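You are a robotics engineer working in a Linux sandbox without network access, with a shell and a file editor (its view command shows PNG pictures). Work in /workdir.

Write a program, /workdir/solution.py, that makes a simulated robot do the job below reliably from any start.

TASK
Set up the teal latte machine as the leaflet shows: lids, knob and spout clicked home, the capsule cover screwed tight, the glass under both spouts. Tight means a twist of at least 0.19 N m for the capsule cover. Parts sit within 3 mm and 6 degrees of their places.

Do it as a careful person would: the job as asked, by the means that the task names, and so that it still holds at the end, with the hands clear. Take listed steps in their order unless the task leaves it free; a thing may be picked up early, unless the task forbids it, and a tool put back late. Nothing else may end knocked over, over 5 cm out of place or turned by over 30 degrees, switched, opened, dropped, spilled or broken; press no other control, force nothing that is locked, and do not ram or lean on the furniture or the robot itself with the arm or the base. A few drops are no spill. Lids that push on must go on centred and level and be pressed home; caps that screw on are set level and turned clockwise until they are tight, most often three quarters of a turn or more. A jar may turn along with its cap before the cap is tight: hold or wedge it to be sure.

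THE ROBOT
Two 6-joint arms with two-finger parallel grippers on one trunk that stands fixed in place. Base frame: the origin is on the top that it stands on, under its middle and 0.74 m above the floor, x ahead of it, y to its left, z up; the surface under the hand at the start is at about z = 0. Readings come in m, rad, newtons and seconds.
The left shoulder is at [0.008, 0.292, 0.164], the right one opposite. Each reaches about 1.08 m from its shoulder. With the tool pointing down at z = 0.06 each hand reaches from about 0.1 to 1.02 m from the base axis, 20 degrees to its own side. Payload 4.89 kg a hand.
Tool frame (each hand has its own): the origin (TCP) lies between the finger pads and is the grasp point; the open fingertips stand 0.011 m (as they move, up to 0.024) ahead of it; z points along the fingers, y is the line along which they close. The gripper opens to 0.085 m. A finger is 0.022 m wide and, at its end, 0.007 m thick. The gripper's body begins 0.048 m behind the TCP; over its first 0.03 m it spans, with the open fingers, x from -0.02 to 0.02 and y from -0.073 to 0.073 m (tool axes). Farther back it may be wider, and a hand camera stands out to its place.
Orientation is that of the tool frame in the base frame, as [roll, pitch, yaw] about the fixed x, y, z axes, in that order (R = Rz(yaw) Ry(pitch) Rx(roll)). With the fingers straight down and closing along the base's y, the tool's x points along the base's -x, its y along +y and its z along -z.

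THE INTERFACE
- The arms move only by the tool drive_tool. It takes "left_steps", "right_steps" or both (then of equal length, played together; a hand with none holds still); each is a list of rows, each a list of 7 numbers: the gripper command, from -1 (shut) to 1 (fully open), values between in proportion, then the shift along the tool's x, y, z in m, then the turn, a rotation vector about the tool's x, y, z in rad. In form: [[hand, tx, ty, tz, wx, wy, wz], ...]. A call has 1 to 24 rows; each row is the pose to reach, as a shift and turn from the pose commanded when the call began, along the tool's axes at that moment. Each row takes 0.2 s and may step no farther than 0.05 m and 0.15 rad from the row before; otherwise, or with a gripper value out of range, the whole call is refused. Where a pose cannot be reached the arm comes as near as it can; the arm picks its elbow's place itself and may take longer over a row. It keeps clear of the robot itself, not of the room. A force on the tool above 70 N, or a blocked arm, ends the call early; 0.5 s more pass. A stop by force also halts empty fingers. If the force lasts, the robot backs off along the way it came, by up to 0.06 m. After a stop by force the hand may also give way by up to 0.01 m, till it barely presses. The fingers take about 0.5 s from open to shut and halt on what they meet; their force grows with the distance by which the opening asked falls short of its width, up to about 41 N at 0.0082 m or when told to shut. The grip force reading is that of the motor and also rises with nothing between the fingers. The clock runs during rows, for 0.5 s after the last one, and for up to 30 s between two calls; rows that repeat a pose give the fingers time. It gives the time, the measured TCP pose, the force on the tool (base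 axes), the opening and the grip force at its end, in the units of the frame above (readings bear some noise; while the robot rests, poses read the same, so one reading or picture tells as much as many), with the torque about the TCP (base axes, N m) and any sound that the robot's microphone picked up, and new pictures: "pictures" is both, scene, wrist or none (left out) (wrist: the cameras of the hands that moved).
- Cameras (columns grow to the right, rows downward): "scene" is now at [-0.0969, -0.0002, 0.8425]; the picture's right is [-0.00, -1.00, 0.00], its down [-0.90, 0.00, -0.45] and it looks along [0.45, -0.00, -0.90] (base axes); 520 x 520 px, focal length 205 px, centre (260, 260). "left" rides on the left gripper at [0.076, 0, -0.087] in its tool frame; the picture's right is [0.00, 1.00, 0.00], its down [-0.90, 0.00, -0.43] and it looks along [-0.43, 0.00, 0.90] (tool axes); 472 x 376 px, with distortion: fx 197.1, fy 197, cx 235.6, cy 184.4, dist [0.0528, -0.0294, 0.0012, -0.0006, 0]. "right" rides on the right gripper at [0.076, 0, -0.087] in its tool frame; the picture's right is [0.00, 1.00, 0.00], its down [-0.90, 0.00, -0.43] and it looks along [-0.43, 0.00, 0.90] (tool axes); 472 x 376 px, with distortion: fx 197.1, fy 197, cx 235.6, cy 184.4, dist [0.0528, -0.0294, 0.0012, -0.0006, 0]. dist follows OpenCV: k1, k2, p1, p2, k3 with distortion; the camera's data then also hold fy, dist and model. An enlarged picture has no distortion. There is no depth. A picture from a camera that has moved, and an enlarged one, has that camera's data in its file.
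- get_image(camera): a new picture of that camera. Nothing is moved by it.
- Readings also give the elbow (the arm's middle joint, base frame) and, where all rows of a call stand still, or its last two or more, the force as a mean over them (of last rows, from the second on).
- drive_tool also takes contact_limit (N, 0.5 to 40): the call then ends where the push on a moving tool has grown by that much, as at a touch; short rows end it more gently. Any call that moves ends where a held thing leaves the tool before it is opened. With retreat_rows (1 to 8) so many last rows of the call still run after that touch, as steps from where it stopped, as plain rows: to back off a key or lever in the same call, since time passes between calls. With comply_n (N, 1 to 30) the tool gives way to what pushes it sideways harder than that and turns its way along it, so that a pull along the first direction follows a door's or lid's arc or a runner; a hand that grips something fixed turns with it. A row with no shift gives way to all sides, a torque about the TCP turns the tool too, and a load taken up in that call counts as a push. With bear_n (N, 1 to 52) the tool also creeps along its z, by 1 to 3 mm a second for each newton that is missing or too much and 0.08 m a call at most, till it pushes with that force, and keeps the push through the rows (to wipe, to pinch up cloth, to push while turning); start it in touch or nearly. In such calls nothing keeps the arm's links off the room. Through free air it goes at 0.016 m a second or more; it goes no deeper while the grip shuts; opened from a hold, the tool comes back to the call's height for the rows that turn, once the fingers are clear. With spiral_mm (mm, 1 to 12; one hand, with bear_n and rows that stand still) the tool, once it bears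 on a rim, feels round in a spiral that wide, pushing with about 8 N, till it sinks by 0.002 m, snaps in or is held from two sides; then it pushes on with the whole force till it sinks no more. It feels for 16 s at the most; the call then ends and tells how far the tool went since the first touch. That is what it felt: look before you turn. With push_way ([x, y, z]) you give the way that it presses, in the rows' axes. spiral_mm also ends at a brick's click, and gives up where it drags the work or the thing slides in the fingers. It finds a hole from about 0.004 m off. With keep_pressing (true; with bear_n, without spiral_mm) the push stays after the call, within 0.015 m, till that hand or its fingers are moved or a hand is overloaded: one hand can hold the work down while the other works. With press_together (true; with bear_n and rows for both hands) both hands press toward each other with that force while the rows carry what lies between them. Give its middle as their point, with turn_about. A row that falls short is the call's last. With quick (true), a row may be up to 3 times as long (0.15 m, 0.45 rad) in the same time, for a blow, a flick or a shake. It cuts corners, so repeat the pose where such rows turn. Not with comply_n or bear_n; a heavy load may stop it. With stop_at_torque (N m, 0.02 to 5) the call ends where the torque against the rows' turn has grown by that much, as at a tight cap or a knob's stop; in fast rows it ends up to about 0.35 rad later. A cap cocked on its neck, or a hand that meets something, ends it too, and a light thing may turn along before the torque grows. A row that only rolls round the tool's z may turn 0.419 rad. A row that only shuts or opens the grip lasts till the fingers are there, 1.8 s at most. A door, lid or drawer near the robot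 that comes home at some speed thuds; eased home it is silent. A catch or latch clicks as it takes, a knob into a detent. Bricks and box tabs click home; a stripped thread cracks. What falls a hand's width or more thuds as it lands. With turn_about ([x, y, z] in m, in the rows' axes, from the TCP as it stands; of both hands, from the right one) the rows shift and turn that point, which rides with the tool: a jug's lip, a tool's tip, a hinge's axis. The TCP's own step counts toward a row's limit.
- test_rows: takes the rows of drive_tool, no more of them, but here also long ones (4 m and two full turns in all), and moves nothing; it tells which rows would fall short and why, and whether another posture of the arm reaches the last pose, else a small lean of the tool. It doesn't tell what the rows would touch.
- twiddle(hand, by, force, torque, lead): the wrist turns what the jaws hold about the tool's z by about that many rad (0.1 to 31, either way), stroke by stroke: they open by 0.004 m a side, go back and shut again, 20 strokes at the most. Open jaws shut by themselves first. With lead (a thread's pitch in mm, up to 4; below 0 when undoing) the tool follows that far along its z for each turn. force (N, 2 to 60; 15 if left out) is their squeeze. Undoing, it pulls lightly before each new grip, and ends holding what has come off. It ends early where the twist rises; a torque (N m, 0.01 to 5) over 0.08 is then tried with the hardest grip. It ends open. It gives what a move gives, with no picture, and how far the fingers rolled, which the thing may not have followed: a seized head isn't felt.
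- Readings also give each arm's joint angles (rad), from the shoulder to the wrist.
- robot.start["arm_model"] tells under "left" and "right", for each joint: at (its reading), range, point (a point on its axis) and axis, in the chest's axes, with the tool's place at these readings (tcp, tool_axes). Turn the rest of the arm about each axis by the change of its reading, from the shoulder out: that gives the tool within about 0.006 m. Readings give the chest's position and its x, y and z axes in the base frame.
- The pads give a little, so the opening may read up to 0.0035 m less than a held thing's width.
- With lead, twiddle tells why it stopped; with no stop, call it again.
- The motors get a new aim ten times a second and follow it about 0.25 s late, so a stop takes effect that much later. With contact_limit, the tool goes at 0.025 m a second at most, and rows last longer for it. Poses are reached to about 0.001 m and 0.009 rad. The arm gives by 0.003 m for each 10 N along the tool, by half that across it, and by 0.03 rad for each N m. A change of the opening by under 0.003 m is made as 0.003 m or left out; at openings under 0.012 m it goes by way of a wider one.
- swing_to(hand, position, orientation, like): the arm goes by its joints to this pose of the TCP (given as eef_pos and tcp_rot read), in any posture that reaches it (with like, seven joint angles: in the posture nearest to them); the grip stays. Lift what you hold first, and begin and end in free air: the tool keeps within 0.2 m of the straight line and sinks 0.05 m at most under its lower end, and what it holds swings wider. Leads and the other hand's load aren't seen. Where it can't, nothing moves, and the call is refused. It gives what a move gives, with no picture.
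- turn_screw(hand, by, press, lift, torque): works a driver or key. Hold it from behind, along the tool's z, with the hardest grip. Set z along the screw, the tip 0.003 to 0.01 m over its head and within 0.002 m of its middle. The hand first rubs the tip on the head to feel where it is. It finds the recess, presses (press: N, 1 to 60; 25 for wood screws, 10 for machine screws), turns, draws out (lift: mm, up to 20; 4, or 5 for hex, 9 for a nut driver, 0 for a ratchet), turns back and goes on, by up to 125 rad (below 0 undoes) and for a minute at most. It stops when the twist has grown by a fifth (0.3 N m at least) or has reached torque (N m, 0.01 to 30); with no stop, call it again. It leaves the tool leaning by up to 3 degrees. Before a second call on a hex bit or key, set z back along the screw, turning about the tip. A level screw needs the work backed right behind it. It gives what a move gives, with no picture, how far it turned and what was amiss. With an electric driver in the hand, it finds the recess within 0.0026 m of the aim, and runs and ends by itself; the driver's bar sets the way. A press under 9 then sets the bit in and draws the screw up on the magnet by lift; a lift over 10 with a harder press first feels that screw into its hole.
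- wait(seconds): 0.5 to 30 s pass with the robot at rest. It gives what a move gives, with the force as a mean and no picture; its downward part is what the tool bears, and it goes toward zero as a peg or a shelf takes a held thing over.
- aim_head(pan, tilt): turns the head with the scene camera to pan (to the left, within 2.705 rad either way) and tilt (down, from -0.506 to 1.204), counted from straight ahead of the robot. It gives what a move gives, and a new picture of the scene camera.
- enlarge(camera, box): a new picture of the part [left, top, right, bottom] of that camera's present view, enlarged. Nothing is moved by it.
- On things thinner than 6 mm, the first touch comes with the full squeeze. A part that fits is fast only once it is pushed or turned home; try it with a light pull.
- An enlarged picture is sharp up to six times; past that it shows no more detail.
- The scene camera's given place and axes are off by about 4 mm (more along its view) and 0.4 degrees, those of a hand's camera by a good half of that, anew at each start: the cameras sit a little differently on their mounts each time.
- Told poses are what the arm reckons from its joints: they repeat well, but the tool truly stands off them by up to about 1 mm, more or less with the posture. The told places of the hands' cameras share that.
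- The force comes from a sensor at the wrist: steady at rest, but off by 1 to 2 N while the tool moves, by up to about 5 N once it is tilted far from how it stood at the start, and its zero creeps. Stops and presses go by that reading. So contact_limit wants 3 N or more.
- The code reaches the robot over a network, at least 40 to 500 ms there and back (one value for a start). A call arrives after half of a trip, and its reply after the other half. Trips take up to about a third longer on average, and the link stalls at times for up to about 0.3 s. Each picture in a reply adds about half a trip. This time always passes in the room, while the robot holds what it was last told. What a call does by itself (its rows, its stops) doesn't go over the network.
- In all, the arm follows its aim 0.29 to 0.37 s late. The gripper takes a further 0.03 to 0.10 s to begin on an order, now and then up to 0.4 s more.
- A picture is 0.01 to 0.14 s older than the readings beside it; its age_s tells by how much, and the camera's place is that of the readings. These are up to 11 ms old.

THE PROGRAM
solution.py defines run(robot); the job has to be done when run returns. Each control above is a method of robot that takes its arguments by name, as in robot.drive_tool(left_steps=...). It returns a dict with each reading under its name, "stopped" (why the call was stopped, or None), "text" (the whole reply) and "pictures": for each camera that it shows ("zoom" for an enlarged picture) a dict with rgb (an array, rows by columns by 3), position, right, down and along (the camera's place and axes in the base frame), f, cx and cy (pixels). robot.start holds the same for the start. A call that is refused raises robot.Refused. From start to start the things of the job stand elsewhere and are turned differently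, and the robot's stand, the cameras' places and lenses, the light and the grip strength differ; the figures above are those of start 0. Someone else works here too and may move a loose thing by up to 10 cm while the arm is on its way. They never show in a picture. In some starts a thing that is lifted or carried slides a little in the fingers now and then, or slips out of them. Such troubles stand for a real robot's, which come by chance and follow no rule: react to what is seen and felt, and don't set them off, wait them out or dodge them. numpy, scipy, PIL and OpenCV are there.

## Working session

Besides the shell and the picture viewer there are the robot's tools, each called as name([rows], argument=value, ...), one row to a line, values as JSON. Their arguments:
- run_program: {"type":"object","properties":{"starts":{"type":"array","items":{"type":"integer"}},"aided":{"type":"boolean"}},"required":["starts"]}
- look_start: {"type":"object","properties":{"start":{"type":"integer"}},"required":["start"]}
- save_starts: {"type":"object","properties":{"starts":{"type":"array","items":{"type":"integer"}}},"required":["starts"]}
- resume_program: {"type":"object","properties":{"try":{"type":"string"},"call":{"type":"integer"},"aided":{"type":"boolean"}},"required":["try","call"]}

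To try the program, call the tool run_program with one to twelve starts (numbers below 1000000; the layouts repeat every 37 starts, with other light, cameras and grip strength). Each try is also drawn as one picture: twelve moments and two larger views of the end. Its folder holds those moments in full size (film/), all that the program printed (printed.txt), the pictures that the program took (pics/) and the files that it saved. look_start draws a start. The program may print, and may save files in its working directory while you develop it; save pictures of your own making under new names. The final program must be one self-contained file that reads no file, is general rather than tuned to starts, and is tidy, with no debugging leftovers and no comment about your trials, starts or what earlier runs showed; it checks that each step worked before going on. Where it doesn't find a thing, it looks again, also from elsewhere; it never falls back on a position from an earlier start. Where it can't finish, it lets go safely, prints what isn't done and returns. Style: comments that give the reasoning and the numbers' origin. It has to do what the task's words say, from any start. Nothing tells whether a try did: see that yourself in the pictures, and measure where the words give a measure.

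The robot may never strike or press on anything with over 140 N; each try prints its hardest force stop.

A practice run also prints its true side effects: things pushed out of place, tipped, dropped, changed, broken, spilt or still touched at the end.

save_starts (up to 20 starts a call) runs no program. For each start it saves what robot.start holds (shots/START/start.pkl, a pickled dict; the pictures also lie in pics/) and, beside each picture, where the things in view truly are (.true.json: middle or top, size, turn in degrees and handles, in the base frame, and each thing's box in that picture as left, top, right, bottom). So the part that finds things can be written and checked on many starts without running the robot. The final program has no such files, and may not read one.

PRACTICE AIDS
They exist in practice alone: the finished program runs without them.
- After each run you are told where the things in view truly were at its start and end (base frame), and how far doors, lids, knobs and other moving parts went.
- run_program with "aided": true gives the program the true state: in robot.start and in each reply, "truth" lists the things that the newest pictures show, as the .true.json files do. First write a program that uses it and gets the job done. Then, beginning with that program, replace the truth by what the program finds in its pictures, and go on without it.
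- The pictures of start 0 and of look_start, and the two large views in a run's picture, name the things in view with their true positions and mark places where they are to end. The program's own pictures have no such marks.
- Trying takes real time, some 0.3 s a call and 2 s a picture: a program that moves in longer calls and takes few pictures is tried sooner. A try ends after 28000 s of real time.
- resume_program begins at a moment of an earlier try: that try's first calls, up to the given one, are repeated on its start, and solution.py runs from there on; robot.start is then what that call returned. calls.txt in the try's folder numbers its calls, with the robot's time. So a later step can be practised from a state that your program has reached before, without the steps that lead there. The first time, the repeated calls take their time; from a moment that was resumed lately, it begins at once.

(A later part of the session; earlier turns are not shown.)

```bash
cd /workdir && cat src/d_view.py
```

```text
# ----------------------------------------------------- pictures and fitting

# What an edge counts that is out of sight: about as much as one that meets something by chance.
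UNSEEN = .25
CHANCE = np.random.default_rng(0)


class View:
    """An enlarged picture, which has no distortion, with its camera.

    'told' is the camera's pose as the robot reckons it; 'mount' (shared by all views of
    that camera) holds the correction for how it really sits. What may hide an edge is listed in
    'places' (the things, as far as they are known), in 'screens' (the hands, as shape and
    pose) and in 'balls' (the arms, as x, y, z and radius).
    """

    def __init__(self, picture, told, mount, places, screens, balls):
        self.rgb, self.size = picture['rgb'], np.array(picture['rgb'].shape[1::-1])
        self.f, self.centre = picture['f'], np.array([picture['cx'], picture['cy']]) - .5
        self.told, self.mount, self.places, self.screens, self.balls = told, mount, places, screens, balls
        self._slopes = {}

    @property
    def pose(self):
        return self.told @ nudge(self.mount)

    def shrunk(self, factor):
        cx, cy = (self.centre + .5) * factor
        rgb = cv2.resize(self.rgb, None, fx=factor, fy=factor, interpolation=cv2.INTER_AREA)
        return View(dict(rgb=rgb, f=self.f * factor, cx=cx, cy=cy),
                    self.told, self.mount, self.places, self.screens, self.balls)

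    def pixels(self, in_camera):
        return in_camera[..., :2] / np.maximum(in_camera[..., 2:], 1e-3) * self.f + self.centre

    def project(self, points):
        return self.pixels(apply(inv(self.pose), points))

    def inside(self, pixels, border=3):
        return ((pixels > border) & (pixels < self.size - 1 - border)).all(-1)

    def tints(self, blur, black):
        """Log brightness, log(red / green) and log(blue / green): alike in light and in shade.

        'black' is added first, to keep the grain of dark places down.
        """
        light = cv2.GaussianBlur(np.log(self.rgb.astype(np.float32) + black), (0, 0), blur)
        return np.dstack([light.mean(2), light[..., ::2] - light[..., 1:2]])

    def slopes(self, blur):
        """The tints' gradients at this blur, along x and then along y, each in units of its own grain."""
        if blur not in self._slopes:
            image = self.tints(blur, 25)
            gx, gy = cv2.Sobel(image, -1, 1, 0), cv2.Sobel(image, -1, 0, 1)
            grain = np.percentile(np.hypot(gx[::3, ::3], gy[::3, ::3]), 35, axis=(0, 1))
            grain = np.float32(math.sqrt(3) * np.maximum(grain, np.array([.012, .004, .004]) / blur))
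            self._slopes[blur] = np.dstack([gx / grain, gy / grain])
        return self._slopes[blur]

    def crests(self):
        """For each of eight directions, how firm an edge across it lies within a pixel or two."""
        gx, gy = np.dsplit(self.slopes(1.2), 2)
        xx, xy, yy = (gx * gx).sum(2), (gx * gy).sum(2), (gy * gy).sum(2)
        out = np.zeros((8, *xx.shape), np.float32)
        for k in range(8):
            c, s = math.cos(k * math.pi / 8), math.sin(k * math.pi / 8)
            strength = np.sqrt(np.maximum(3 * (c * c * xx + 2 * c * s * xy + s * s * yy) - 2 * (xx + yy), 0))
            crest = firmness(strength) * (strength > .92 * cv2.dilate(strength, None))
            out[k] = cv2.blur(cv2.dilate(crest, None), (3, 3))
        out[:, [0, -1]] = out[:, :, [0, -1]] = UNSEEN
        return out

    def roughly_met(self, in_camera, normals, weight):
        """The share of these edge samples that lie on a crest, for each row of their points in the camera's frame."""
        column, row = np.clip(np.rint(self.pixels(np.float32(in_camera))), 0, self.size - 1).astype(int).T
        direction = np.rint(np.arctan2(normals[:, 1], normals[:, 0]) * 8 / math.pi).astype(int) % 8
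        return weight @ self.crests[direction[:, None], row, column] / weight.sum()

    def response(self, pixels, normals, tone, blur, averaged):
        """How strong an edge across these normals is at these pixels (rows by columns).

        Some edges are averaged over five places along them, which halves the grain.
        """
        steps = [averaged * normals[..., ::-1] * (k, -k) for k in (-6, -3, 0, 3, 6)]
        g = sum(cv2.remap(self.slopes(blur), (pixels + step).astype(np.float32), None, cv2.INTER_LINEAR)
                for step in steps) * np.where(averaged, .4, .2)
        nx, ny = normals[..., :1], normals[..., 1:]
        across = g[..., :3] * nx + g[..., 3:] * ny
        along = g[..., 3:] * nx - g[..., :3] * ny
        strength = np.sqrt(np.maximum((across ** 2 - 2 * along ** 2).sum(-1), 0))
        return np.where(tone * across.sum(-1) < 0, 0, strength)

    def hidden(self, in_camera, own=None):
        """Which of these points of the camera's frame lie behind something other than their own shape."""
        pose = self.pose
        middles, rays = apply(inv(pose), self.balls[:, :3]), unit(in_camera)
        along = rays @ middles.T
        hidden = ((along > 0) & (along < np.linalg.norm(in_camera, axis=1)[:, None])
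                  & ((middles ** 2).sum(1) - along ** 2 < self.balls[:, 3] ** 2)).any(1)
        for screen, place in self.screens + [(thing.shape, place) for thing, place in self.places.items()]:
            if screen.solids and screen.solids is not getattr(own, 'solids', None) and not hidden.all():
                there = inv(place) @ pose
                hidden[~hidden] = screen.hides(apply(there, in_camera[~hidden]), there[:3, 3], 1.2 * MM)
        return hidden

    def facing(self, shape, seen):
        """The samples of a shape that face the camera; their points in its frame, normals in the picture, weights.

        'seen' is the shape's pose in the camera's frame.
        """
        s = shape.samples[shape.shown(inv(seen)[:3, 3])]
        points = apply(seen, s[:, :3])
        step = self.pixels(apply(seen, s[:, :3] + 1e-4 * s[:, 3:6])) - self.pixels(points)
        # An edge that runs towards the camera is foreshortened, and counts for less.
        share = np.minimum(np.linalg.norm(step, axis=1) * np.abs(points[:, 2]) / self.f / 1e-4, 1)
        # So do marks on a face that is seen at a grazing angle, since they crowd together.
        squarely = np.abs((unit(points) @ seen[:3, :3] * s[:, 6:9]).sum(1))
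        share *= np.where((s[:, 6:9] == s[:, 9:12]).all(1), np.minimum(squarely / .3, 1), 1)
        keep = share > .25
        return s[keep], points[keep], unit(step[keep])[:, ::-1] * (1, -1), (share * s[:, 14])[keep]

    def edges(self, shape, seen):
        """Those of the facing samples that show in the picture; their pixels, normals, depths and weights."""
        s, points, normals, weight = self.facing(shape, seen)
        pixels = self.pixels(points)
        keep = self.inside(pixels) & (points[:, 2] > .03)
        keep[keep] = ~self.hidden(points[keep], shape)
        return s[keep], pixels[keep], normals[keep], points[keep, 2], weight[keep]


def firmness(strength):
    """0 for grain, towards 1 for any true edge: strong edges must not outvote faint ones."""
    return strength ** 2 / (strength ** 2 + 9)


def match(view, shape, seen, reach):
    """Pair each edge sample with the likeliest edge of the picture within reach (m) of it."""
    s, pixels, normals, depth, weight = view.edges(shape, seen)
    if len(s) < 4:
        return None
    scale = view.f / np.median(depth)
    span = max(2.5, reach * scale)
    offsets = np.linspace(-span, span, 2 * min(30, int(2 * span)) + 1)
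    probe = pixels[:, None] + normals[:, None] * offsets[:, None]
    # The edges of clear things are always faint. Others are averaged where they run straight for 24 pixels.
    averaged = shape.clear | (s[:, 15] * scale > 24)
    strength = view.response(probe, normals[:, None], s[:, 13:14], 1.2 if span < 12 else 2., averaged[:, None, None])
    left, middle, right = strength[:, :-2], strength[:, 1:-1], strength[:, 2:]
    merit = ((middle >= left) & (middle > right)) * firmness(middle) * middle ** .25
    merit = merit * np.exp(-(offsets[1:-1] / span) ** 2 * 1.5)
    row, best = np.arange(len(s)), merit.argmax(1)
    a, b, c = left[row, best], middle[row, best], right[row, best]
    peak = np.clip((a - c) / np.minimum(2 * (a - 2 * b + c), -1e-6), -.5, .5)
    offset = offsets[best + 1] + peak * (offsets[1] - offsets[0])
    return dict(points=s[:, :3], normals=normals, found=pixels + normals * offset[:, None],
                metres=depth / view.f, full=weight, weight=weight * firmness(b) * (merit[row, best] > 0))


def fit(terms, spread, reaches, start=0.):
    """Move the parameters from their start till the shapes' edges lie on those of the pictures.

    terms: (view, shape, function from the parameters to the shape's pose in the camera's frame).
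    spread: how large each parameter is expected to be. reaches: the shrinking search width, in mm.
    Gives the parameters and the share of the edges that were met.
    """
    x = np.zeros(len(spread)) + start
    for reach in reaches:
        pairs = [(view, seen, match(view, shape, seen(x), reach * MM)) for view, shape, seen in terms]
        pairs = [pair for pair in pairs if pair[2]]
        if not pairs:
            return x, 0.

        def gaps(x):
            return np.concatenate([((view.pixels(apply(seen(x), m['points'])) - m['found'])
                                    * m['normals']).sum(1) * m['metres'] for view, seen, m in pairs])

        weight, full, metres = (np.concatenate([m[key] for _, _, m in pairs])
                                for key in ('weight', 'full', 'metres'))
        gap = gaps(x)
        slope = np.array([(gaps(x + step) - gap) / 1e-3 for step in np.diag(spread * 1e-3)]).T
        # Neighbouring samples err together, hence the generous 0.6 mm for each.
        noise = np.maximum(.6 * MM, metres)
        here, change = x / spread, np.zeros(len(x))
        for _ in range(6):
            width = np.maximum(reach * .3 * MM, .6 * metres)
            w = weight / (1 + ((gap + slope @ change) / width) ** 2) ** 2 / noise ** 2
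            normal = slope.T @ (slope * w[:, None]) + np.eye(len(x))
            change = -np.linalg.solve(normal, slope.T @ (w * gap) + here)
        x = x + change * spread
    met = np.exp(-(gaps(x) / np.maximum(.7 * MM, 1.3 * metres)) ** 2)
    return x, float((weight * met).sum() / full.sum())


def refit(view, shape, pose, spread, reaches=(5, 3, 2, 1.2, .8, .8), about=None):
    """A shape's pose by this view, and the share of its edges that it shows there.

    The spread counts in the shape's own frame, or in the frame 'about'.
    """
    about = pose if about is None else about
    seen, rest = inv(view.pose) @ about, inv(about) @ pose
    x, met = fit([(view, shape, lambda x: seen @ nudge(x) @ rest)], spread, reaches)
    return about @ nudge(x) @ rest, met


def visible(view, shape, pose):
    """The share of a shape's edges, of those that face the camera, that nothing hides or cuts off."""
    seen = inv(view.pose) @ pose
    return len(view.edges(shape, seen)[0]) / max(1, len(view.facing(shape, seen)[0]))


def hunt(view, shape, pose, spread, about):
    """The few shifts and turns, of thousands within this spread, that bring most of a shape's edges together."""
    s, _, normals, depth, weight = view.edges(shape, inv(view.pose) @ pose)
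    if len(s) < 8:
        return []
    some = np.s_[::1 + len(s) // 100]
    points, seen = apply(inv(about) @ pose, s[some, :3]), inv(view.pose) @ about
    best = np.zeros((1, 6))
    # Each round scatters less widely round the best of the last, and looks at a finer picture (pixels to the mm).
    for scatter, fineness, kept in ((1, .7, 24), (.3, 1, 14), (.12, 1.6, 6)):
        coarse = view.shrunk(min(1., fineness / MM * np.median(depth) / view.f))
        tries = np.vstack([best, *(best[:, None] + CHANCE.normal(0, scatter, (len(best), 4000 // len(best), 6)))])
        steps = tries * spread
        moved = points @ Rotation.from_rotvec(-steps[:, 3:]).as_matrix() + steps[:, None, :3]
        merits = coarse.roughly_met(apply(seen, moved), normals[some], weight[some]) - .003 * (tries ** 2).sum(1)
        chosen = []
        for _ in range(kept):
            chosen.append(merits.argmax())
            merits[((moved[:, ::5] - moved[chosen[-1], ::5]) ** 2).sum(2).mean(1) < (2 * MM) ** 2] = -1
        best = tries[chosen]
    return best * spread


def seek(view, shape, pose, spreads, about, doubt=.04):
    """A shape's pose by a sharp view, and the share of its edges met.

    It is expected within the first spread of this pose, but may lie anywhere within the second. A plain fit
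    would then settle on a neighbouring edge, such as the grid's next slot or a shadow's rim. A far pose
    has to beat the near one by the share 'doubt'.
    """
    def shown(there):
        return view.edges(shape, inv(view.pose) @ there)[4].sum() + 1

    def worth(found, met):
        """Nothing is gained by hiding edges, and of two fits that are alike the nearer is the likelier."""
        stray = np.linalg.norm(apply(found, shape.hull) - apply(pose, shape.hull), axis=1).mean()
        return UNSEEN + (met - UNSEEN) * min(1., shown(found) / shown(pose)) - 5 * stray

    near, far = spreads
    plain = refit(view, shape, pose, near, (2.5, 1.5, 1, .8, .8), about)
    rivals = [refit(view, shape, there @ inv(about) @ pose, np.maximum(near, far / 3), (1.5, 1, .8, .8), there)
              for there in (about @ nudge(x) for x in hunt(view, shape, pose, far, about))]
    return max([plain] + rivals, key=lambda result: worth(*result) + doubt * (result is plain))
```

```bash
cd /workdir && md5sum solution.py data/solution_047.py && wc -l solution.py src/*.py && diff -rq src data/src_047; ls runs | tail -25; df -h . | tail -1
```

```text
96d3b7a531fa0c77cf68dc0e8d37f513  solution.py
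96d3b7a531fa0c77cf68dc0e8d37f513  data/solution_047.py
  2642 solution.py
    96 src/a_geom.py
   162 src/b_shape.py
   313 src/c_kit.py
   255 src/d_view.py
   314 src/e_find.py
   241 src/f_arm.py
   269 src/g_cell.py
   300 src/h_plan.py
   258 src/i_look.py
   434 src/j_job.py
  5284 total
042_start24
043_start1000
043_start1013
043_start1027
043_start30
043_start31
043_start32
043_start33
043_start34
043_start35
043_start36
044_start31
046_start31
046_start33
047_start1112
047_start1114
047_start1118
047_start1128
047_start1131
047_start1134
047_start1136
047_start1139
047_start1141
047_start1143
048_start1131
/dev/vda        252G  3.9G   78G   5% /
```

```bash
cd /workdir && cat src/j_job.py
```

```text
# ---------------------------------------------------------------- the job

# Where a part lands on its seat's rim, it is tried at these offsets (m), in steps smaller than the tightest fit.
# The fingers centre it between them, so it is likelier to be off along the pads (x).
PECKS = sorted(((.9 * MM * (i + j % 2 / 2), .8 * MM * j) for i in range(-5, 5) for j in range(-3, 4)),
               key=lambda peck: math.hypot(peck[0] / 1.6, peck[1]))[:40]


class Job(Surveyor):

    # --- measuring

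    def measure(self, hand, part, afresh=False):
        """Put a loose part's place right by a close look, or give it up if it isn't there."""
        pose = self.places[part]
        view = self.look(hand, apply(pose, part.shape.hull))
        view.places = without(self.places, part)
        # The tube, where it stands just in front of the lens, hides a whole part.
        if visible(view, part.shape, pose) < .2:
            return
        if afresh:
            # From some sides it can't be told which way a lying part's mouth points.
            lying = [attitude for attitude in self.attitudes([part]) if fallen(attitude[1])]
            _, _, self.places[part] = identify(view, lying, (part, pose))
            if lean_of(inv(pose) @ self.places[part]) > 30 * DEG:
                raise Trouble(f'the {part.name} lies otherwise than it seemed')
        self.places[part], met = locate(view, part, pose)
        # The earlier look was good to 4 mm. A part that has been moved may still fit with some of its edges.
        if met < .45 or norm((middle_of(part, self.places[part]) - middle_of(part, pose))[:3, 3]) > 8 * MM:
            self.lose(part, pose)
            raise Trouble(f'the {part.name} does not show where it was')

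    def measure_load(self, hand):
        """See how the load sits in the fingers, where it may have slid. If the picture doesn't tell, touch will."""
        part, pose = hand.load[0], hand.load_pose
        view = self.look(hand, apply(pose, part.shape.hull), .02)
        pads = hand.pose @ shift(z=fingertip(hand.width) - 7 * MM)
        found, met = seek(view, part.shape, pose, BY_ITS_HEAD if part in IN_BLOCK else IN_HAND, pads)
        if met > .4 and visible(view, part.shape, pose) > .5:
            hand.load = part, inv(hand.pose) @ found

    def close_in(self, view, parts, pose):
        """Put a pose on the machine right by fitting the machine and these parts on it, as one body."""
        seen = inv(view.pose) @ pose
        terms = [(view, thing.shape, lambda x, there=inv(pose) @ self.places[thing]: seen @ nudge(x) @ there)
                 for thing in (MACHINE, *parts)]
        # A recess has edges only 3 mm apart in the picture, so a plain fit may settle on the wrong one.
        plain = fit(terms, AS_A_WHOLE, (5, 3, 2, 1.2, .8, .8))
        rivals = [fit(terms, AS_A_WHOLE, (2, 1.2, .8, .8), start)
                  for start in hunt(view, MACHINE.shape, self.places[MACHINE], 2 * AS_A_WHOLE, pose)[:3]]
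        x, met = max([plain] + rivals, key=lambda result: result[1] + .02 * (result is plain))
        # If the machine has been found anew in this very step, it is this picture that is poor.
        if met < .4 and not self.failures[MACHINE, len(self.seated)]:
            self.failures[MACHINE, len(self.seated)] += 1
            self.lose(MACHINE, self.places[MACHINE])
            raise Trouble('the machine does not show where it was')
        return pose @ nudge(x)

    def measure_seat(self, hand, part):
        """The seat as this camera sees it from here.

        The load is measured from the same place, so the errors of camera and arm cancel out.
        """
        host = self.places[part.host]
        reach = max(part.radius + .015, .045)
        mouth = apply(host @ part.seat, [(x, y, part.depth) for x in (-reach, reach) for y in (-reach, reach)])
        view = self.look(hand, mouth, 0)
        # By itself a dark or a clear host can mislead.
        host = self.close_in(view, self.seated, host)
        closer, met = seek(view, part.host.shape, host, WITH_PLAY, host @ part.seat, doubt=.25)
        return self.seat_of(part, closer if met > SEEN else host)

    def measure_grid(self, view):
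        """The grid's pose in the frame of its place on the machine, and the share of its edges met."""
        home = self.close_in(view, [part for part in self.seated if part not in (TRAY, GRID)], self.places[GRID])
        # The tray can only slide outwards. The grid's slots repeat every 9.5 mm.
        found, met = max((seek(view, GRID.shape, home @ shift(y=-out), JOLTED, home @ shift(0, -out, .01))
                          for out in (0, .0095, .019)), key=lambda result: result[1])
        return inv(home) @ found, met

    def measure_hole(self, hand, part, spot):
        """The hole in which a part is to wait: its own seat, if the spot lies that high, or else that in the block."""
        if spot[2, 3] > BLOCK.height:
            return self.measure_seat(hand, part)
        self.measure(hand, BLOCK)
        return self.places[BLOCK] @ IN_BLOCK[part]

    # --- taking

    def grasp(self, plan):
        part, hand, width, pose = plan.part, plan.hand, plan.grip.width, self.places[plan.part]
        self.idle(self.other(hand), [plan.rest])
        self.travel(hand, self.hover(part, pose, plan.tool))
        self.jaws(hand, opened(width))
        self.measure(hand, part, afresh=fallen(pose) and lies_flat(part, pose))
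        goal = self.places[part] @ plan.tool
        self.go(hand, self.hover(part, self.places[part], plan.tool))
        reply = self.line(hand, goal, contact_limit=5)
        # The lowest grips leave only a millimetre under the fingers, so a touch at the very end is the bench.
        if norm(hand.pose[:3, 3] - goal[:3, 3]) > 3 * MM:
            # Where the robot won't come so near to itself, the same grip would only fail again.
            self.failures[hand, plan.grip] += 2 * ('out of reach' in reply['text'])
            self.lose(part, self.places[part])
            raise Trouble(f'the fingers did not get down to the {part.name}')
        # Someone may have moved it meanwhile, so the last look comes just before the fingers shut.
        self.measure(hand, part)
        pose = self.places[part]
        self.settle(hand, pose @ plan.tool, within=.4 * MM)
        # The capsule is thin and gets half the squeeze.
        self.jaws(hand, width - (4 * MM if part is CAPSULE else 10 * MM))
        if not hand.opening + MM < hand.width < width + 2 * MM:
            self.jaws(hand, opened(width))
            self.lose(part, pose)
            raise Trouble(f'the fingers did not meet the {part.name}')
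        hand.load = part, inv(hand.pose) @ self.places.pop(part)

    def take(self, plan):
        self.grasp(plan)
        self.go(plan.hand, self.hover(plan.part, plan.hand.load_pose, plan.tool), .012)
        self.measure_load(plan.hand)

    # --- placing

    def set_down(self, hand, spot):
        """Lower the load onto this spot of the bench till it touches, or into the hole there, and let go."""
        part = hand.load[0]
        self.travel(hand, hand.carrying_to(self.way_in(part, spot)[0]), .05)
        self.measure_load(hand)
        if on_bench(part, spot):
            self.go(hand, hand.carrying_to(raised(spot, 8 * MM)), 8 * MM, contact_limit=5)
            self.line(hand, hand.carrying_to(raised(spot, -.02)), 2 * MM, contact_limit=4)
        else:
            spot = standing(*self.measure_hole(hand, part, spot)[:2, 3], yaw_of(spot), spot[2, 3])
            self.insert(hand, part, spot)
        pose = kept_level(part, spot, hand.load_pose)
        try:
            self.let_go(hand)
        finally:
            self.places[part] = pose
            # What is laid on its side may roll or tip, and has to be found anew.
            if fallen(pose) or part in self.dropped:
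                self.dropped.add(part)
                self.lose(part, pose)

    def put(self, plan):
        part, hand = plan.part, plan.hand
        self.idle(self.other(hand), [plan.rest])
        # The machine may have been moved meanwhile, by up to 0.1 m.
        self.travel(hand, hand.carrying_to(self.way_in(part, self.seat_of(part) @ plan.spin)[0]), .11)
        self.measure_load(hand)
        goal = self.measure_seat(hand, part) @ plan.spin
        if part is GLASS:
            # It has only millimetres to spare over the grid's edge, and may have slid down in the fingers.
            self.go(hand, hand.carrying_to(self.way_in(part, goal)[0]), contact_limit=5)
        self.insert(hand, part, goal)
        try:
            if part is COVER:
                self.screw(hand)
            elif part.catch and plan.grip in part.grips:
                # The pads hold some 25 N along them before they slide.
                self.press(hand, 18)
        finally:
            # Whatever goes wrong now, a pull at the part would take its host along.
            self.let_go(hand)
        self.places[part] = goal
        self.finish(hand, part, shift(*self.places[MACHINE][:3, 1] * TRAY_OUT * (part is TRAY)) @ goal)

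    def finish(self, hand, part, home):
        """Bring a part that has entered its seat to this pose, and check it."""
        if part is TRAY:
            self.slide_tray(hand)
        elif part.catch and part is not COVER and not self.fast:
            # The spout may swing as the fingers let go, and once it has clicked it can't be turned any more.
            if part is SPOUT:
                self.check(hand, part, home, pressed=False)
            self.press_with_fingertips(hand, part)
        self.places[part] = home
        found = self.check(hand, part, home)
        # What looks the same turned by half counts as unturned, since further seats go by its axes.
        seat = self.places[part.host] @ part.seat
        self.places[part] = seat @ turn(z=yaw_of(inv(seat) @ found) * (part is COVER))
        self.seated.append(part)
        self.shaken |= bool(part.catch)

    def put_right(self):
        """A click can jolt the tray and the grid, which lie loose. Push the tray back, or else refit the grid."""
        free = [hand for hand in self.handiest(self.places[GRID]) if not hand.load]
        for pushed in (False, True):
            if not (view := self.close_look(GRID, self.places[GRID], .03, closer=True)):
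                return
            off, met = self.measure_grid(view)
            # The grid has 1 mm of play in the tray, so at 2 mm the tray may be at its limit.
            near = np.abs(off[:2, 3]).max() < (2.5 if pushed else 2) * MM
            if met > SEEN and near and off[2, 3] < 1.5 * MM and lean_of(off) < 2.5 * DEG:
                self.shaken = False
                return
            if pushed:
                break
            # A grid that rides on the tray's rim may lie some 4 mm farther in than the tray.
            out = np.clip(4 * MM - off[1, 3], 4 * MM, TRAY_OUT) if met > SEEN else TRAY_OUT
            if hands := [hand for hand in free if self.tray_push(hand, self.places, out)]:
                self.retire(self.other(hands[0]))
                self.slide_tray(hands[0], out)
            elif any(self.tray_push(hand, without(self.places, *self.loose(self.places)), out) for hand in self.hands):
                # What stands in the way, or fills the hand that is needed, will be gone in its turn.
                return
            else:
                break
        if len(free) == 2 and self.failures[GRID, TRAY] < 4:
            self.failures[GRID, TRAY] += 1
            self.seated.remove(GRID)
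            self.places[GRID] = self.places[GRID] @ off
            if met < SEEN:
                self.dropped.add(GRID)
                self.lose(GRID, self.places[GRID])
            raise Trouble('the drip grid has come out of the tray')

    def insert(self, hand, part, goal):
        """Lower the load till it lies in its seat, or on its catch. Where it meets the rim, try beside."""
        def entered():
            """The glass just stands on the grid. Other parts must be about halfway from rim to catch."""
            slack = np.clip(.4 * (part.depth - part.catch), 2 * MM, 5 * MM) if part.depth else 5 * MM
            return hand.load_pose[2, 3] - goal[2, 3] < part.catch + slack

        # A push far from the pads would tip the part in the fingers; a thin stem may rub as it goes in.
        limit = 7 if part in (TUBE, KNOB, SPOUT) and np.hypot(*inv(hand.load[1])[:2, 3]) < .035 else 4
        for peck in PECKS[:1] * 2 + PECKS[1:] * bool(part.depth):
            _, entry, there = self.way_in(part, shift(*apply(turn(z=hand.pads_yaw), (*peck, 0))) @ goal)
            self.go(hand, hand.carrying_to(entry), 8 * MM, contact_limit=5)
            self.settle(hand, hand.carrying_to(entry), hand.load[1][:3, 3])
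            self.line(hand, hand.carrying_to(raised(there, -3 * MM)), 1.5 * MM, contact_limit=limit)
            if not entered():
                self.measure_load(hand)
            if entered():
                return
            self.go(hand, raised(hand.pose, entry[2, 3] - hand.load_pose[2, 3]), 5 * MM)
        raise Trouble(f'the {part.name} does not go into its seat')

    def press(self, hand, force):
        """Push down till there is a click or this force. The arm gives, so that 3 mm add 7 N."""
        start, free, asked = hand.pose, hand.force[2], 0
        while not self.fast and hand.force[2] - free < force and asked < (force / 2 + 3) * MM:
            asked += 3 * MM
            if self.drive(hand, [raised(hand.pose, -k * MM) for k in (1, 2, 3, 3, 3)])['stopped']:
                return
        if asked:
            # Rows count from the pose that was asked for: this only takes the strain off the arm.
            self.line(hand, raised(hand.pose, asked - (start[2, 3] - hand.pose[2, 3])), 4 * MM)

    def press_with_fingertips(self, hand, part):
        """Push a part home from above, with more than the 45 N that the stiffest catch takes."""
        way = self.fingertip_press(hand, part)
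        if way is None:
            raise Trouble(f'no room to press the {part.name} home')
        self.jaws(hand, 0)
        self.travel(hand, way[0])
        for _ in range(2):
            self.go(hand, raised(way[1], 6 * MM), contact_limit=5)
            self.line(hand, raised(way[1], -4 * MM), 1.5 * MM, contact_limit=4)
            self.press(hand, 50)
            self.go(hand, way[0])
            if self.fast:
                return

    def screw(self, hand):
        """Turn the cover till it is tight: 0.3 N m, half as much again as is asked for."""
        rolled = 0
        for _ in range(4):
            text = self.call('twiddle', hand=hand.side, by=6.3, force=25, torque=.3, lead=2)['text']
            rolled += float(re.search(r'rolled: ([-\d.]+)', text)[1])
            if 'torque asked' in text:
                break
        self.fast = 'torque asked' in text and rolled > 1.5 * math.pi
        if not self.fast:
            # Tight after less than three quarters of a turn, it sits cocked; never tight, it has missed the thread.
            self.call('twiddle', hand=hand.side, by=-min(rolled, 9) - 2, force=25, lead=-2)
            raise Trouble('the capsule cover has not run down its thread')

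    def let_go(self, hand):
        if hand.load:
            self.places[hand.load[0]], hand.load = hand.load_pose, None
        self.jaws(hand, opened(hand.width + MM))
        self.go(hand, backed(hand.pose), .012)

    def slide_tray(self, hand, out=TRAY_OUT):
        way = self.tray_push(hand, self.places, out)
        if way is None:
            raise Trouble('no room to push the drip tray in')
        above, before, home = way
        self.jaws(hand, 0)
        self.travel(hand, above)
        self.go(hand, before, contact_limit=5)
        self.line(hand, between(before, home, 1 + 4 * MM / (out + PLAY)), 2.5 * MM, contact_limit=5)
        self.go(hand, before)
        self.go(hand, above)

    def check(self, hand, part, goal, pressed=True):
        """See that a part has stayed in its seat, if need be by a second look from elsewhere. Gives its pose."""
        # Shut fingers hide much of it.
        if hand.opening < .01 and self.space(hand).gaps(hand.joints, .085)[0] > 3 * MM:
            self.jaws(hand, .085)
        # The cover's handle may have come to point anywhere.
        spins = part.turns[:12] if part is COVER else [np.eye(4)]
        goal = goal if pressed else raised(goal, part.catch)
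        view = self.look(hand, apply(goal, part.shape.hull))
        for again in (False, True):
            view = again and self.go_and_see(hand, part, goal, .012, distance=.25) or view
            pose = max((goal @ spin for spin in spins), key=lambda pose: refit(view, part.shape, pose, LET_GO[0])[1])
            found, met = seek(view, part.shape, pose, LET_GO, middle_of(part, pose), doubt=.08)
            off = inv(goal) @ found
            # Without a click, only its height can tell that a part is past its catch. The cover has to be tight.
            past = not (part.catch and pressed) or part is not COVER and off[2, 3] < part.catch / 2
            askew = lean_of(off) if len(part.turns) > 2 else norm(rotvec(off))
            placed = met > .4 and norm(off[:2, 3]) < 2.4 * MM and abs(off[2, 3]) < 3 * MM and askew < 4.5 * DEG
            if placed and (past or self.fast):
                return found
        if self.fast:
            print(f'The {part.name} is fast, but the pictures do not show it squarely in its place.')
            return found
        self.places[part] = found
        if met < SEEN:
            self.lose(part, goal)
        raise Trouble(f'the {part.name} does not sit in its place')

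    # --- the whole job

    def back_off(self):
        """Bring a hand that is among things out into free air: up, back along itself, or out of the bay."""
        for hand in self.hands:
            space = self.space(hand)
            here = space.gaps(hand.joints, hand.width, hand.load)[0]
            if here < .015 or hand.pose[2, 3] < .12:
                lines = [chain([hand.pose, shift(*length * way) @ hand.pose], 5)[1:]
                         for way in (UP, -hand.pose[:3, 2], np.array([-1, 0, .03])) for length in (.07, .03)]
                gaps = np.array([space.gaps(hand.solve(line), hand.width, hand.load) for line in lines])
                merits = np.where(gaps.min(1) > min(here, 0) - 2 * MM, gaps.sum(1), -np.inf)
                if np.isfinite(merits.max()):
                    self.line(hand, lines[merits.argmax()][-1], .01, contact_limit=10)

    def choose(self, part):
        """The plan that puts a part in, or that makes way for it; if need be, with both arms out of the way."""
        for _ in range(2):
            if plan := self.plan(part) or self.detour(part):
                return plan
            self.retire(*self.hands)
        return None

    def home_of(self, part):
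        """Where a part that has entered its seat, and is not held, has to end; or None."""
        for spin in part.turns if part in self.places else ():
            seat = self.places[part.host] @ part.seat
            x, y, z = apply(inv(seat), self.places[part][:3, 3])
            if (abs(x) < 4 * MM and -4 * MM - TRAY_OUT * (part is TRAY) < y < 4 * MM and z < part.catch + 3 * MM
                    and norm(rotvec(inv(seat @ spin) @ self.places[part])) < 10 * DEG):
                return seat @ spin
        return None

    def hand_on(self, plan, tries):
        """Bring a load to where it was to go, by what is known now; or else set it down, to be taken afresh."""
        onward = self.plan(plan.part, plan.spot, plan) if tries < (4 if plan.part in IN_BLOCK else 2) else None
        if onward and onward.spot is None:
            self.put(onward)
        elif onward:
            self.idle(self.other(plan.hand), [onward.rest])
            self.set_down(plan.hand, onward.spot @ onward.spin)
        elif (spot := self.parking(plan.hand)) is not None:
            self.set_down(plan.hand, spot)
        else:
            self.retire(*self.hands)
            raise Trouble(f'no room to set the {plan.part.name} down')

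    def install(self, part):
        """Take a part to its seat and bring it home, setting aside what is in the way.

        If the grid turns out to have left its place, that comes first, and this part is left for later.
        """
        plan, tries, troubles, troubled, self.fast = None, 0, 0, False, False
        for _ in range(30):
            try:
                if troubled:
                    self.back_off()
                troubled = False
                self.survey(part)
                if self.shaken and GRID in self.seated:
                    self.put_right()
                if plan and plan.hand.load:
                    self.hand_on(plan, tries)
                # What will not go home at the second time is taken out and put in afresh.
                elif plan and (home := self.home_of(part)) is not None and (self.fast or tries < 2):
                    self.finish(plan.hand, part, home)
                else:
                    plan, tries = self.choose(part), 0
                    if not plan:
                        break
                    self.take(plan)
            except Trouble as trouble:
                print(f'Trouble: {trouble}.')
                troubled, tries, troubles = True, tries + 1, troubles + 1
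                if plan:
                    self.failures.update([(plan.hand, plan.grip), (plan.hand, plan.part)])
                if troubles > 12 or max(self.failures[MACHINE], self.failures[part]) > 2:
                    break
            if self.unfitted()[:1] != [part]:
                return
        raise Trouble(f'the {part.name} could not be fitted')

    def wind_up(self):
        """Set down what is still held, and bring the hands clear."""
        self.wary |= bool(self.missing())
        for hand in sorted(self.hands, key=lambda hand: not hand.load):
            try:
                self.back_off()
                if hand.load and (spot := self.parking(hand)) is not None:
                    self.set_down(hand, spot)
                self.retire(hand)
            except Trouble as trouble:
                print(f'Trouble: {trouble}.')


def run(robot):
    job = Job(robot)
    try:
        while job.unfitted():
            job.install(job.unfitted()[0])
    except Exception as trouble:
        # Whatever the reason, the hands must not be left holding something, or among the things.
        print(f'Giving up: {trouble}.')
    job.wind_up()
    left = ', '.join(part.name for part in job.unfitted())
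    print(f'Not fitted: {left}.' if left else 'The latte machine is set up.')
    if job.shaken:
        print('The drip tray and the grid may have slid out of place.')
```

```bash
cd /workdir && cat src/f_arm.py
```

```text
# ------------------------------------------------------------------- arms

class Arm:
    """The kinematics of one arm, elbow up, with the lengths of robot.start['arm_model'].

    The left arm is the mirror image of the right one, so both are worked out as a right arm.
    """
    UPPER, FORE, SHOULDER, ASIDE, WRIST, TOOL = .425, .392, .164, .134, .1, .2421
    # The joints' ranges less a reserve, and off the stretched elbow and the flat wrist, where small steps
    # of the tool ask for large ones of the joints. A tighter elbow would fold the wrist onto the shoulder.
    LOW = np.array([-2.9, -1.6, .3, -1.05, .4, -2.97])
    HIGH = np.array([2.9, 1.9, 2.74, 4.65, 2.74, 2.97])
    # Radii of the balls of links(): column, shoulder, upper arm, elbow, forearm, wrist.
    RADII = np.repeat([.078, .066, .058, .066, .048, .05], [3, 3, 6, 4, 6, 8])
    # Towards things, each long link counts as thick all along as the housings at its ends.
    BULK = np.maximum(RADII, np.repeat([0, .086, 0, .082, 0, .076, 0], [4, 1, 1, 6, 3, 8, 7]))

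    def __init__(self, base):
        self.mirror = np.array([1., -np.sign(base[1]), 1.])
        self.base = np.array([base[0], -abs(base[1]), self.SHOULDER])
        self.foot = np.array([base[0], base[1], 0.])
        # The balls are rough, so the links keep this much more away from things.
        self.margin = 3 * MM

    @staticmethod
    def _plane(pan):
        return np.c_[np.cos(pan), np.sin(pan), 0 * pan], np.c_[-np.sin(pan), np.cos(pan), 0 * pan]

    def solve(self, poses):
        """Joint angles for each of these tool poses; NaN where there are none."""
        poses = np.reshape(poses, (-1, 4, 4))
        x, z, tcp = (poses[:, :3, k] * self.mirror for k in (0, 2, 3))
        wrist = tcp - self.TOOL * z - self.base
        with np.errstate(invalid='ignore'):
            pan = np.arctan2(wrist[:, 1], wrist[:, 0]) - np.arcsin(self.ASIDE / np.hypot(*wrist[:, :2].T))
            ahead, side = self._plane(pan)
            link = unit(np.cross(z, side))
            end = wrist - self.WRIST * link
            far, high = (end * ahead).sum(1), end[:, 2]
            elbow = np.arccos((far ** 2 + high ** 2 - self.UPPER ** 2 - self.FORE ** 2) / (2 * self.UPPER * self.FORE))
            lift = np.arctan2(far, high) - np.arctan2(self.FORE * np.sin(elbow), self.UPPER + self.FORE * np.cos(elbow))
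            pitch = lift + elbow + math.pi / 2 - np.arctan2((link * ahead).sum(1), link[:, 2])
            roll = np.arctan2((x * np.cross(link, z)).sum(1), -(x * link).sum(1))
            joints = np.c_[pan, lift, elbow, wrap(pitch - 1.8) + 1.8, np.arccos((z * side).sum(1)), roll]
        joints[~((joints > self.LOW) & (joints < self.HIGH)).all(1)] = np.nan
        return joints

    def links(self, joints):
        """The tool poses, and the middles of the balls that fill the links, for these joints."""
        pan, lift, elbow, pitch, swing, roll = np.reshape(joints, (-1, 6)).T
        ahead, side = self._plane(pan)

        def leaning(angle):
            return np.sin(angle)[:, None] * ahead + np.cos(angle)[:, None] * UP

        upper, fore = self.UPPER * leaning(lift), self.FORE * leaning(lift + elbow)
        link = leaning(lift + elbow + math.pi / 2 - pitch)
        z = np.cos(swing)[:, None] * side + np.sin(swing)[:, None] * np.cross(side, link)
        x = np.sin(roll)[:, None] * np.cross(link, z) - np.cos(roll)[:, None] * link
        end = upper + fore + self.ASIDE * side
        wrist = end + self.WRIST * link
        balls = ([0 * side + UP * d for d in (-.13, -.06, .01)] + [side * d for d in (.07, .138, .158)]
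                 + [upper * k / 7 + .138 * side for k in range(1, 7)]
                 + [upper + side * d for d in (.158, .11, .06, .01)]
                 + [upper + fore * k / 7 + .007 * side for k in range(1, 7)]
                 + [end - side * d for d in (.127, .09, .05)] + [end + link * d for d in (-.02, .04)]
                 + [wrist + z * d for d in (-.02, .02, .05)])
        poses = np.tile(np.eye(4), (len(pan), 1, 1))
        x, z = x * self.mirror, z * self.mirror
        poses[:, :3] = np.dstack([x, np.cross(z, x), z, (self.base + wrist) * self.mirror + self.TOOL * z])
        return poses, (self.base + np.stack(balls, 1)) * self.mirror


def carried(poses, points):
    """These points of the tool frame, for each of the poses."""
    return points[:, :3] @ poses[:, :3, :3].transpose(0, 2, 1) + poses[:, None, :3, 3]


def block_gaps(points, frame, size):
    """Distance from each point to a block with rounded upright corners; negative inside."""
    local = np.abs((points - frame[:3, 3]) @ frame[:3, :3]) - size[:3]
    x, y, z = local[..., 0] + size[3], local[..., 1] + size[3], local[..., 2]
    side = np.hypot(np.maximum(x, 0), np.maximum(y, 0)) + np.minimum(np.maximum(x, y), 0) - size[3]
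    return np.hypot(np.maximum(side, 0), np.maximum(z, 0)) + np.minimum(np.maximum(side, z), 0)


def blocks_of(places):
    return [(pose @ frame, size) for thing, pose in places.items() for frame, size in thing.shape.blocks]


def clearance(points, places):
    """Distance from each point to the nearest of these things."""
    return np.min([np.ones(points.shape[:-1])] + [block_gaps(points, *block) for block in blocks_of(places)], axis=0)


def ball_gaps(middles, radii, others, other_radii):
    """The least gap between two sets of balls, for each row."""
    squares = ((middles ** 2).sum(-1)[..., None] + (others ** 2).sum(-1)[..., None, :]
               - 2 * middles @ np.swapaxes(others, -1, -2))
    return (np.sqrt(np.maximum(squares, 0)) - radii[:, None] - other_radii).min((-1, -2))


def small_steps(postures):
    return np.vstack([np.linspace(a, b, 2 + int(np.abs(b - a).max() / .025)) for a, b in zip(postures, postures[1:])])


class Space:
    """The room that one arm has, among the things at their places and beside the other arm."""
    FAR = .05

    def __init__(self, arm, places, other, other_joints):
        """With other_joints None, the other arm counts only with its fixed column."""
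        self.arm = arm
        self.blocks = blocks_of(places)
        # test_rows shows that the robot counts a collar round each foot to its body, 31 to 85 mm over the bench.
        self.collars = [(shift(*each.foot + .058 * UP), np.array([103, 103, 27, 103]) * MM) for each in (arm, other)]
        poses, links = other.links(np.zeros(6) if other_joints is None else other_joints)
        body = hand_balls(.085)[1]
        count = 3 if other_joints is None else None
        self.other = np.vstack([links[0], carried(poses, body)[0], poses[0, :3, 3]])[:count]
        # The robot itself refuses to come close to its other arm.
        self.other_radii = np.r_[other.RADII, body[:, 3], .055][:count] + .02
        # The shoulder sweeps low round the column. No way leads past a tall thing that stands there.
        swings = np.arange(-100, 101) * .025
        shoulders = arm.links(np.outer(arm.joints[0] + swings, (1, 0, 0, 0, 0, 0)))[1][:, 3:6]
        gaps = (clearance(shoulders, places) - arm.BULK[3:6]).min(1)
        blocked = swings[gaps < min(6 * MM, gaps[100] - MM)]
        self.pans = arm.joints[0] + np.r_[blocked[blocked < 0].max(initial=-9), blocked[blocked > 0].min(initial=9)]

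    def gaps(self, joints, width, load=None, landing=False):
        """The least free distance (FAR at the most, -1 out of reach) in each posture.

        load is (part, its pose in the tool). In landing, the fingers may come down close to
        what lies under them.
        """
        joints = np.reshape(joints, (-1, 6))
        gaps = np.full(len(joints), -1.)
        valid = np.isfinite(joints).all(1) & (joints[:, 0] > self.pans[0]) & (joints[:, 0] < self.pans[1])
        if not valid.any():
            return gaps
        poses, links = self.arm.links(joints[valid])
        fingers, body = hand_balls(round(width, 3))
        if load:
            hull = apply(load[1], load[0].shape.hull)
            fingers = np.vstack([fingers, np.c_[hull, np.full(len(hull), 2 * MM)]])
        groups = [(links[:, 6:], self.arm.BULK[6:] + self.arm.margin, self.blocks, False),
                  (carried(poses, body), body[:, 3], self.blocks + self.collars, False),
                  (carried(poses, fingers), fingers[:, 3], self.blocks + self.collars, landing)]
        least = np.minimum(self.FAR, ball_gaps(links[:, 6:], self.arm.RADII[6:] + 4 * MM, self.other, self.other_radii))
        for middles, radii, blocks, lands in groups:
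            centre, lowest = middles.mean(1), (middles[..., 2] - radii).min(1)
            extent = (np.linalg.norm(middles - centre[:, None], axis=2) + radii).max(1)
            for frame, size in blocks:
                rows = block_gaps(centre, frame, size) - extent < least
                if lands:
                    rows &= lowest < frame[2, 3] + np.abs(frame[2, :3]) @ size[:3] - MM
                if rows.any():
                    least[rows] = np.minimum(least[rows], (block_gaps(middles[rows], frame, size) - radii).min(1))
        for middles, radii, *_ in groups[1:]:
            least = np.minimum(least, ball_gaps(middles, radii, self.other, self.other_radii))
            least = np.minimum(least, ball_gaps(middles, radii, links[:, :20], self.arm.RADII[:20] + .01))
        folded = ball_gaps(links[:, 22:], self.arm.RADII[22:], links[:, :12], self.arm.RADII[:12] + .022)
        gaps[valid] = np.minimum(least, folded)
        return gaps

    def shoulder_gap(self, joints, load):
        """How near a load comes to the shoulders. The robot keeps its hands off them, but knows nothing of loads."""
        return min((clearance(np.array([links[3:8], self.other[3:8]]), {load[0]: pose @ load[1]}) - Arm.BULK[3:8]).min()
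                   for pose, links in zip(*self.arm.links(joints)))

    def line_gaps(self, lines, width):
        """The least gap along each of these chains of tool poses, which lead to a part or away from it."""
        joints = self.arm.solve(lines).reshape(len(lines), -1, 6)
        # A jump of a joint means that the wrist would have to unwind on the way.
        joints[~(np.abs(np.diff(joints, axis=1)).max((1, 2), initial=0) < 1)] = np.nan
        return self.gaps(joints, width, landing=True).reshape(len(lines), -1).min(1)

    def route(self, start, goal, width, load=None, floor=0., patience=200):
        """Joint angles, in small steps, of a free way between two postures; or None.

        The lowest way straight over the things, and over the floor, comes first: a load that
        slips then falls least far.
        """
        ends = np.array([start, goal])
        tight = self.gaps(ends, width, load) - 1.5 * MM
        if not np.isfinite(ends).all() or tight[1] < -1.5 * MM:
            return None
        poses = self.arm.links(ends)[0]

        def free(postures):
            """Away from its ends a way keeps 20 mm clear of everything."""
            away = np.linalg.norm(self.arm.links(postures)[0][:, None, :3, 3] - poses[:, :3, 3], axis=2)
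            needed = np.minimum(.02, (tight + .1 * np.maximum(away - .03, 0)).min(1))
            return self.gaps(postures, width, load) >= needed

        def climb(end, height):
            """The postures up from one end; a tilted hand may first draw back from under something."""
            pose = poses[end]
            rise = max(0, height - pose[2, 3]) * UP
            back = -.05 * unit(pose[:3, 2] * (1, 1, 0)) + min(.02, rise[2]) * UP
            for first in (rise / 4, back):
                way = np.vstack([ends[end], self.arm.solve([shift(*first + (rise - first[2] * UP) * k / 3) @ pose
                                                            for k in range(4)])])
                if np.isfinite(way).all() and free(small_steps(way)).all():
                    return way
            return ends[end:end + 1]

        for height in np.arange(max(floor, poses[:, 2, 3].min()), .56, .04):
            way = small_steps([*climb(0, height), *climb(1, height)[::-1]])
            if free(way[::4]).all() and free(way).all():
                return way
        return self.roam([list(climb(end, .3)) for end in (0, 1)], free, patience)

    def roam(self, stems, free, patience):
        """Grow a tree of free ways from each stem, towards chance postures, till the two meet."""
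        trees = [[stem[:k + 1] for k in range(len(stem))] for stem in stems]

        def grow(tree, target):
            way = min(tree, key=lambda way: norm((way[-1] - target) * (1, 1, 1, .5, .5, .2)))
            steps = small_steps([way[-1], target])
            count = int(np.argmin(np.r_[free(steps), False]))
            if count == len(steps) or count > 4:
                tree.append(way + [steps[-1 if count == len(steps) else count - 3]])
            return count == len(steps)

        for attempt in range(patience):
            stray = CHANCE.normal(0, (.4, .35, .45, .25, .25, .6))
            # The wrist makes up for shoulder and elbow, so that the hand stays about as level as it is.
            stray[3] += stray[1] + stray[2]
            target = stems[0][-1] + (stems[1][-1] - stems[0][-1]) * CHANCE.uniform() + stray
            first, second = trees[::1 if attempt % 2 else -1]
            grow(first, np.clip(target, self.arm.LOW + .1, self.arm.HIGH - .1))
            if grow(second, first[-1][-1]):
                way, kept = trees[0][-1] + trees[1][-1][::-1], [0]
                while kept[-1] < len(way) - 1:
                    kept.append(next(k for k in range(len(way) - 1, kept[-1], -1)
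                                     if k == kept[-1] + 1 or free(small_steps([way[kept[-1]], way[k]])).all()))
                return small_steps([way[k] for k in kept])
        return None
```

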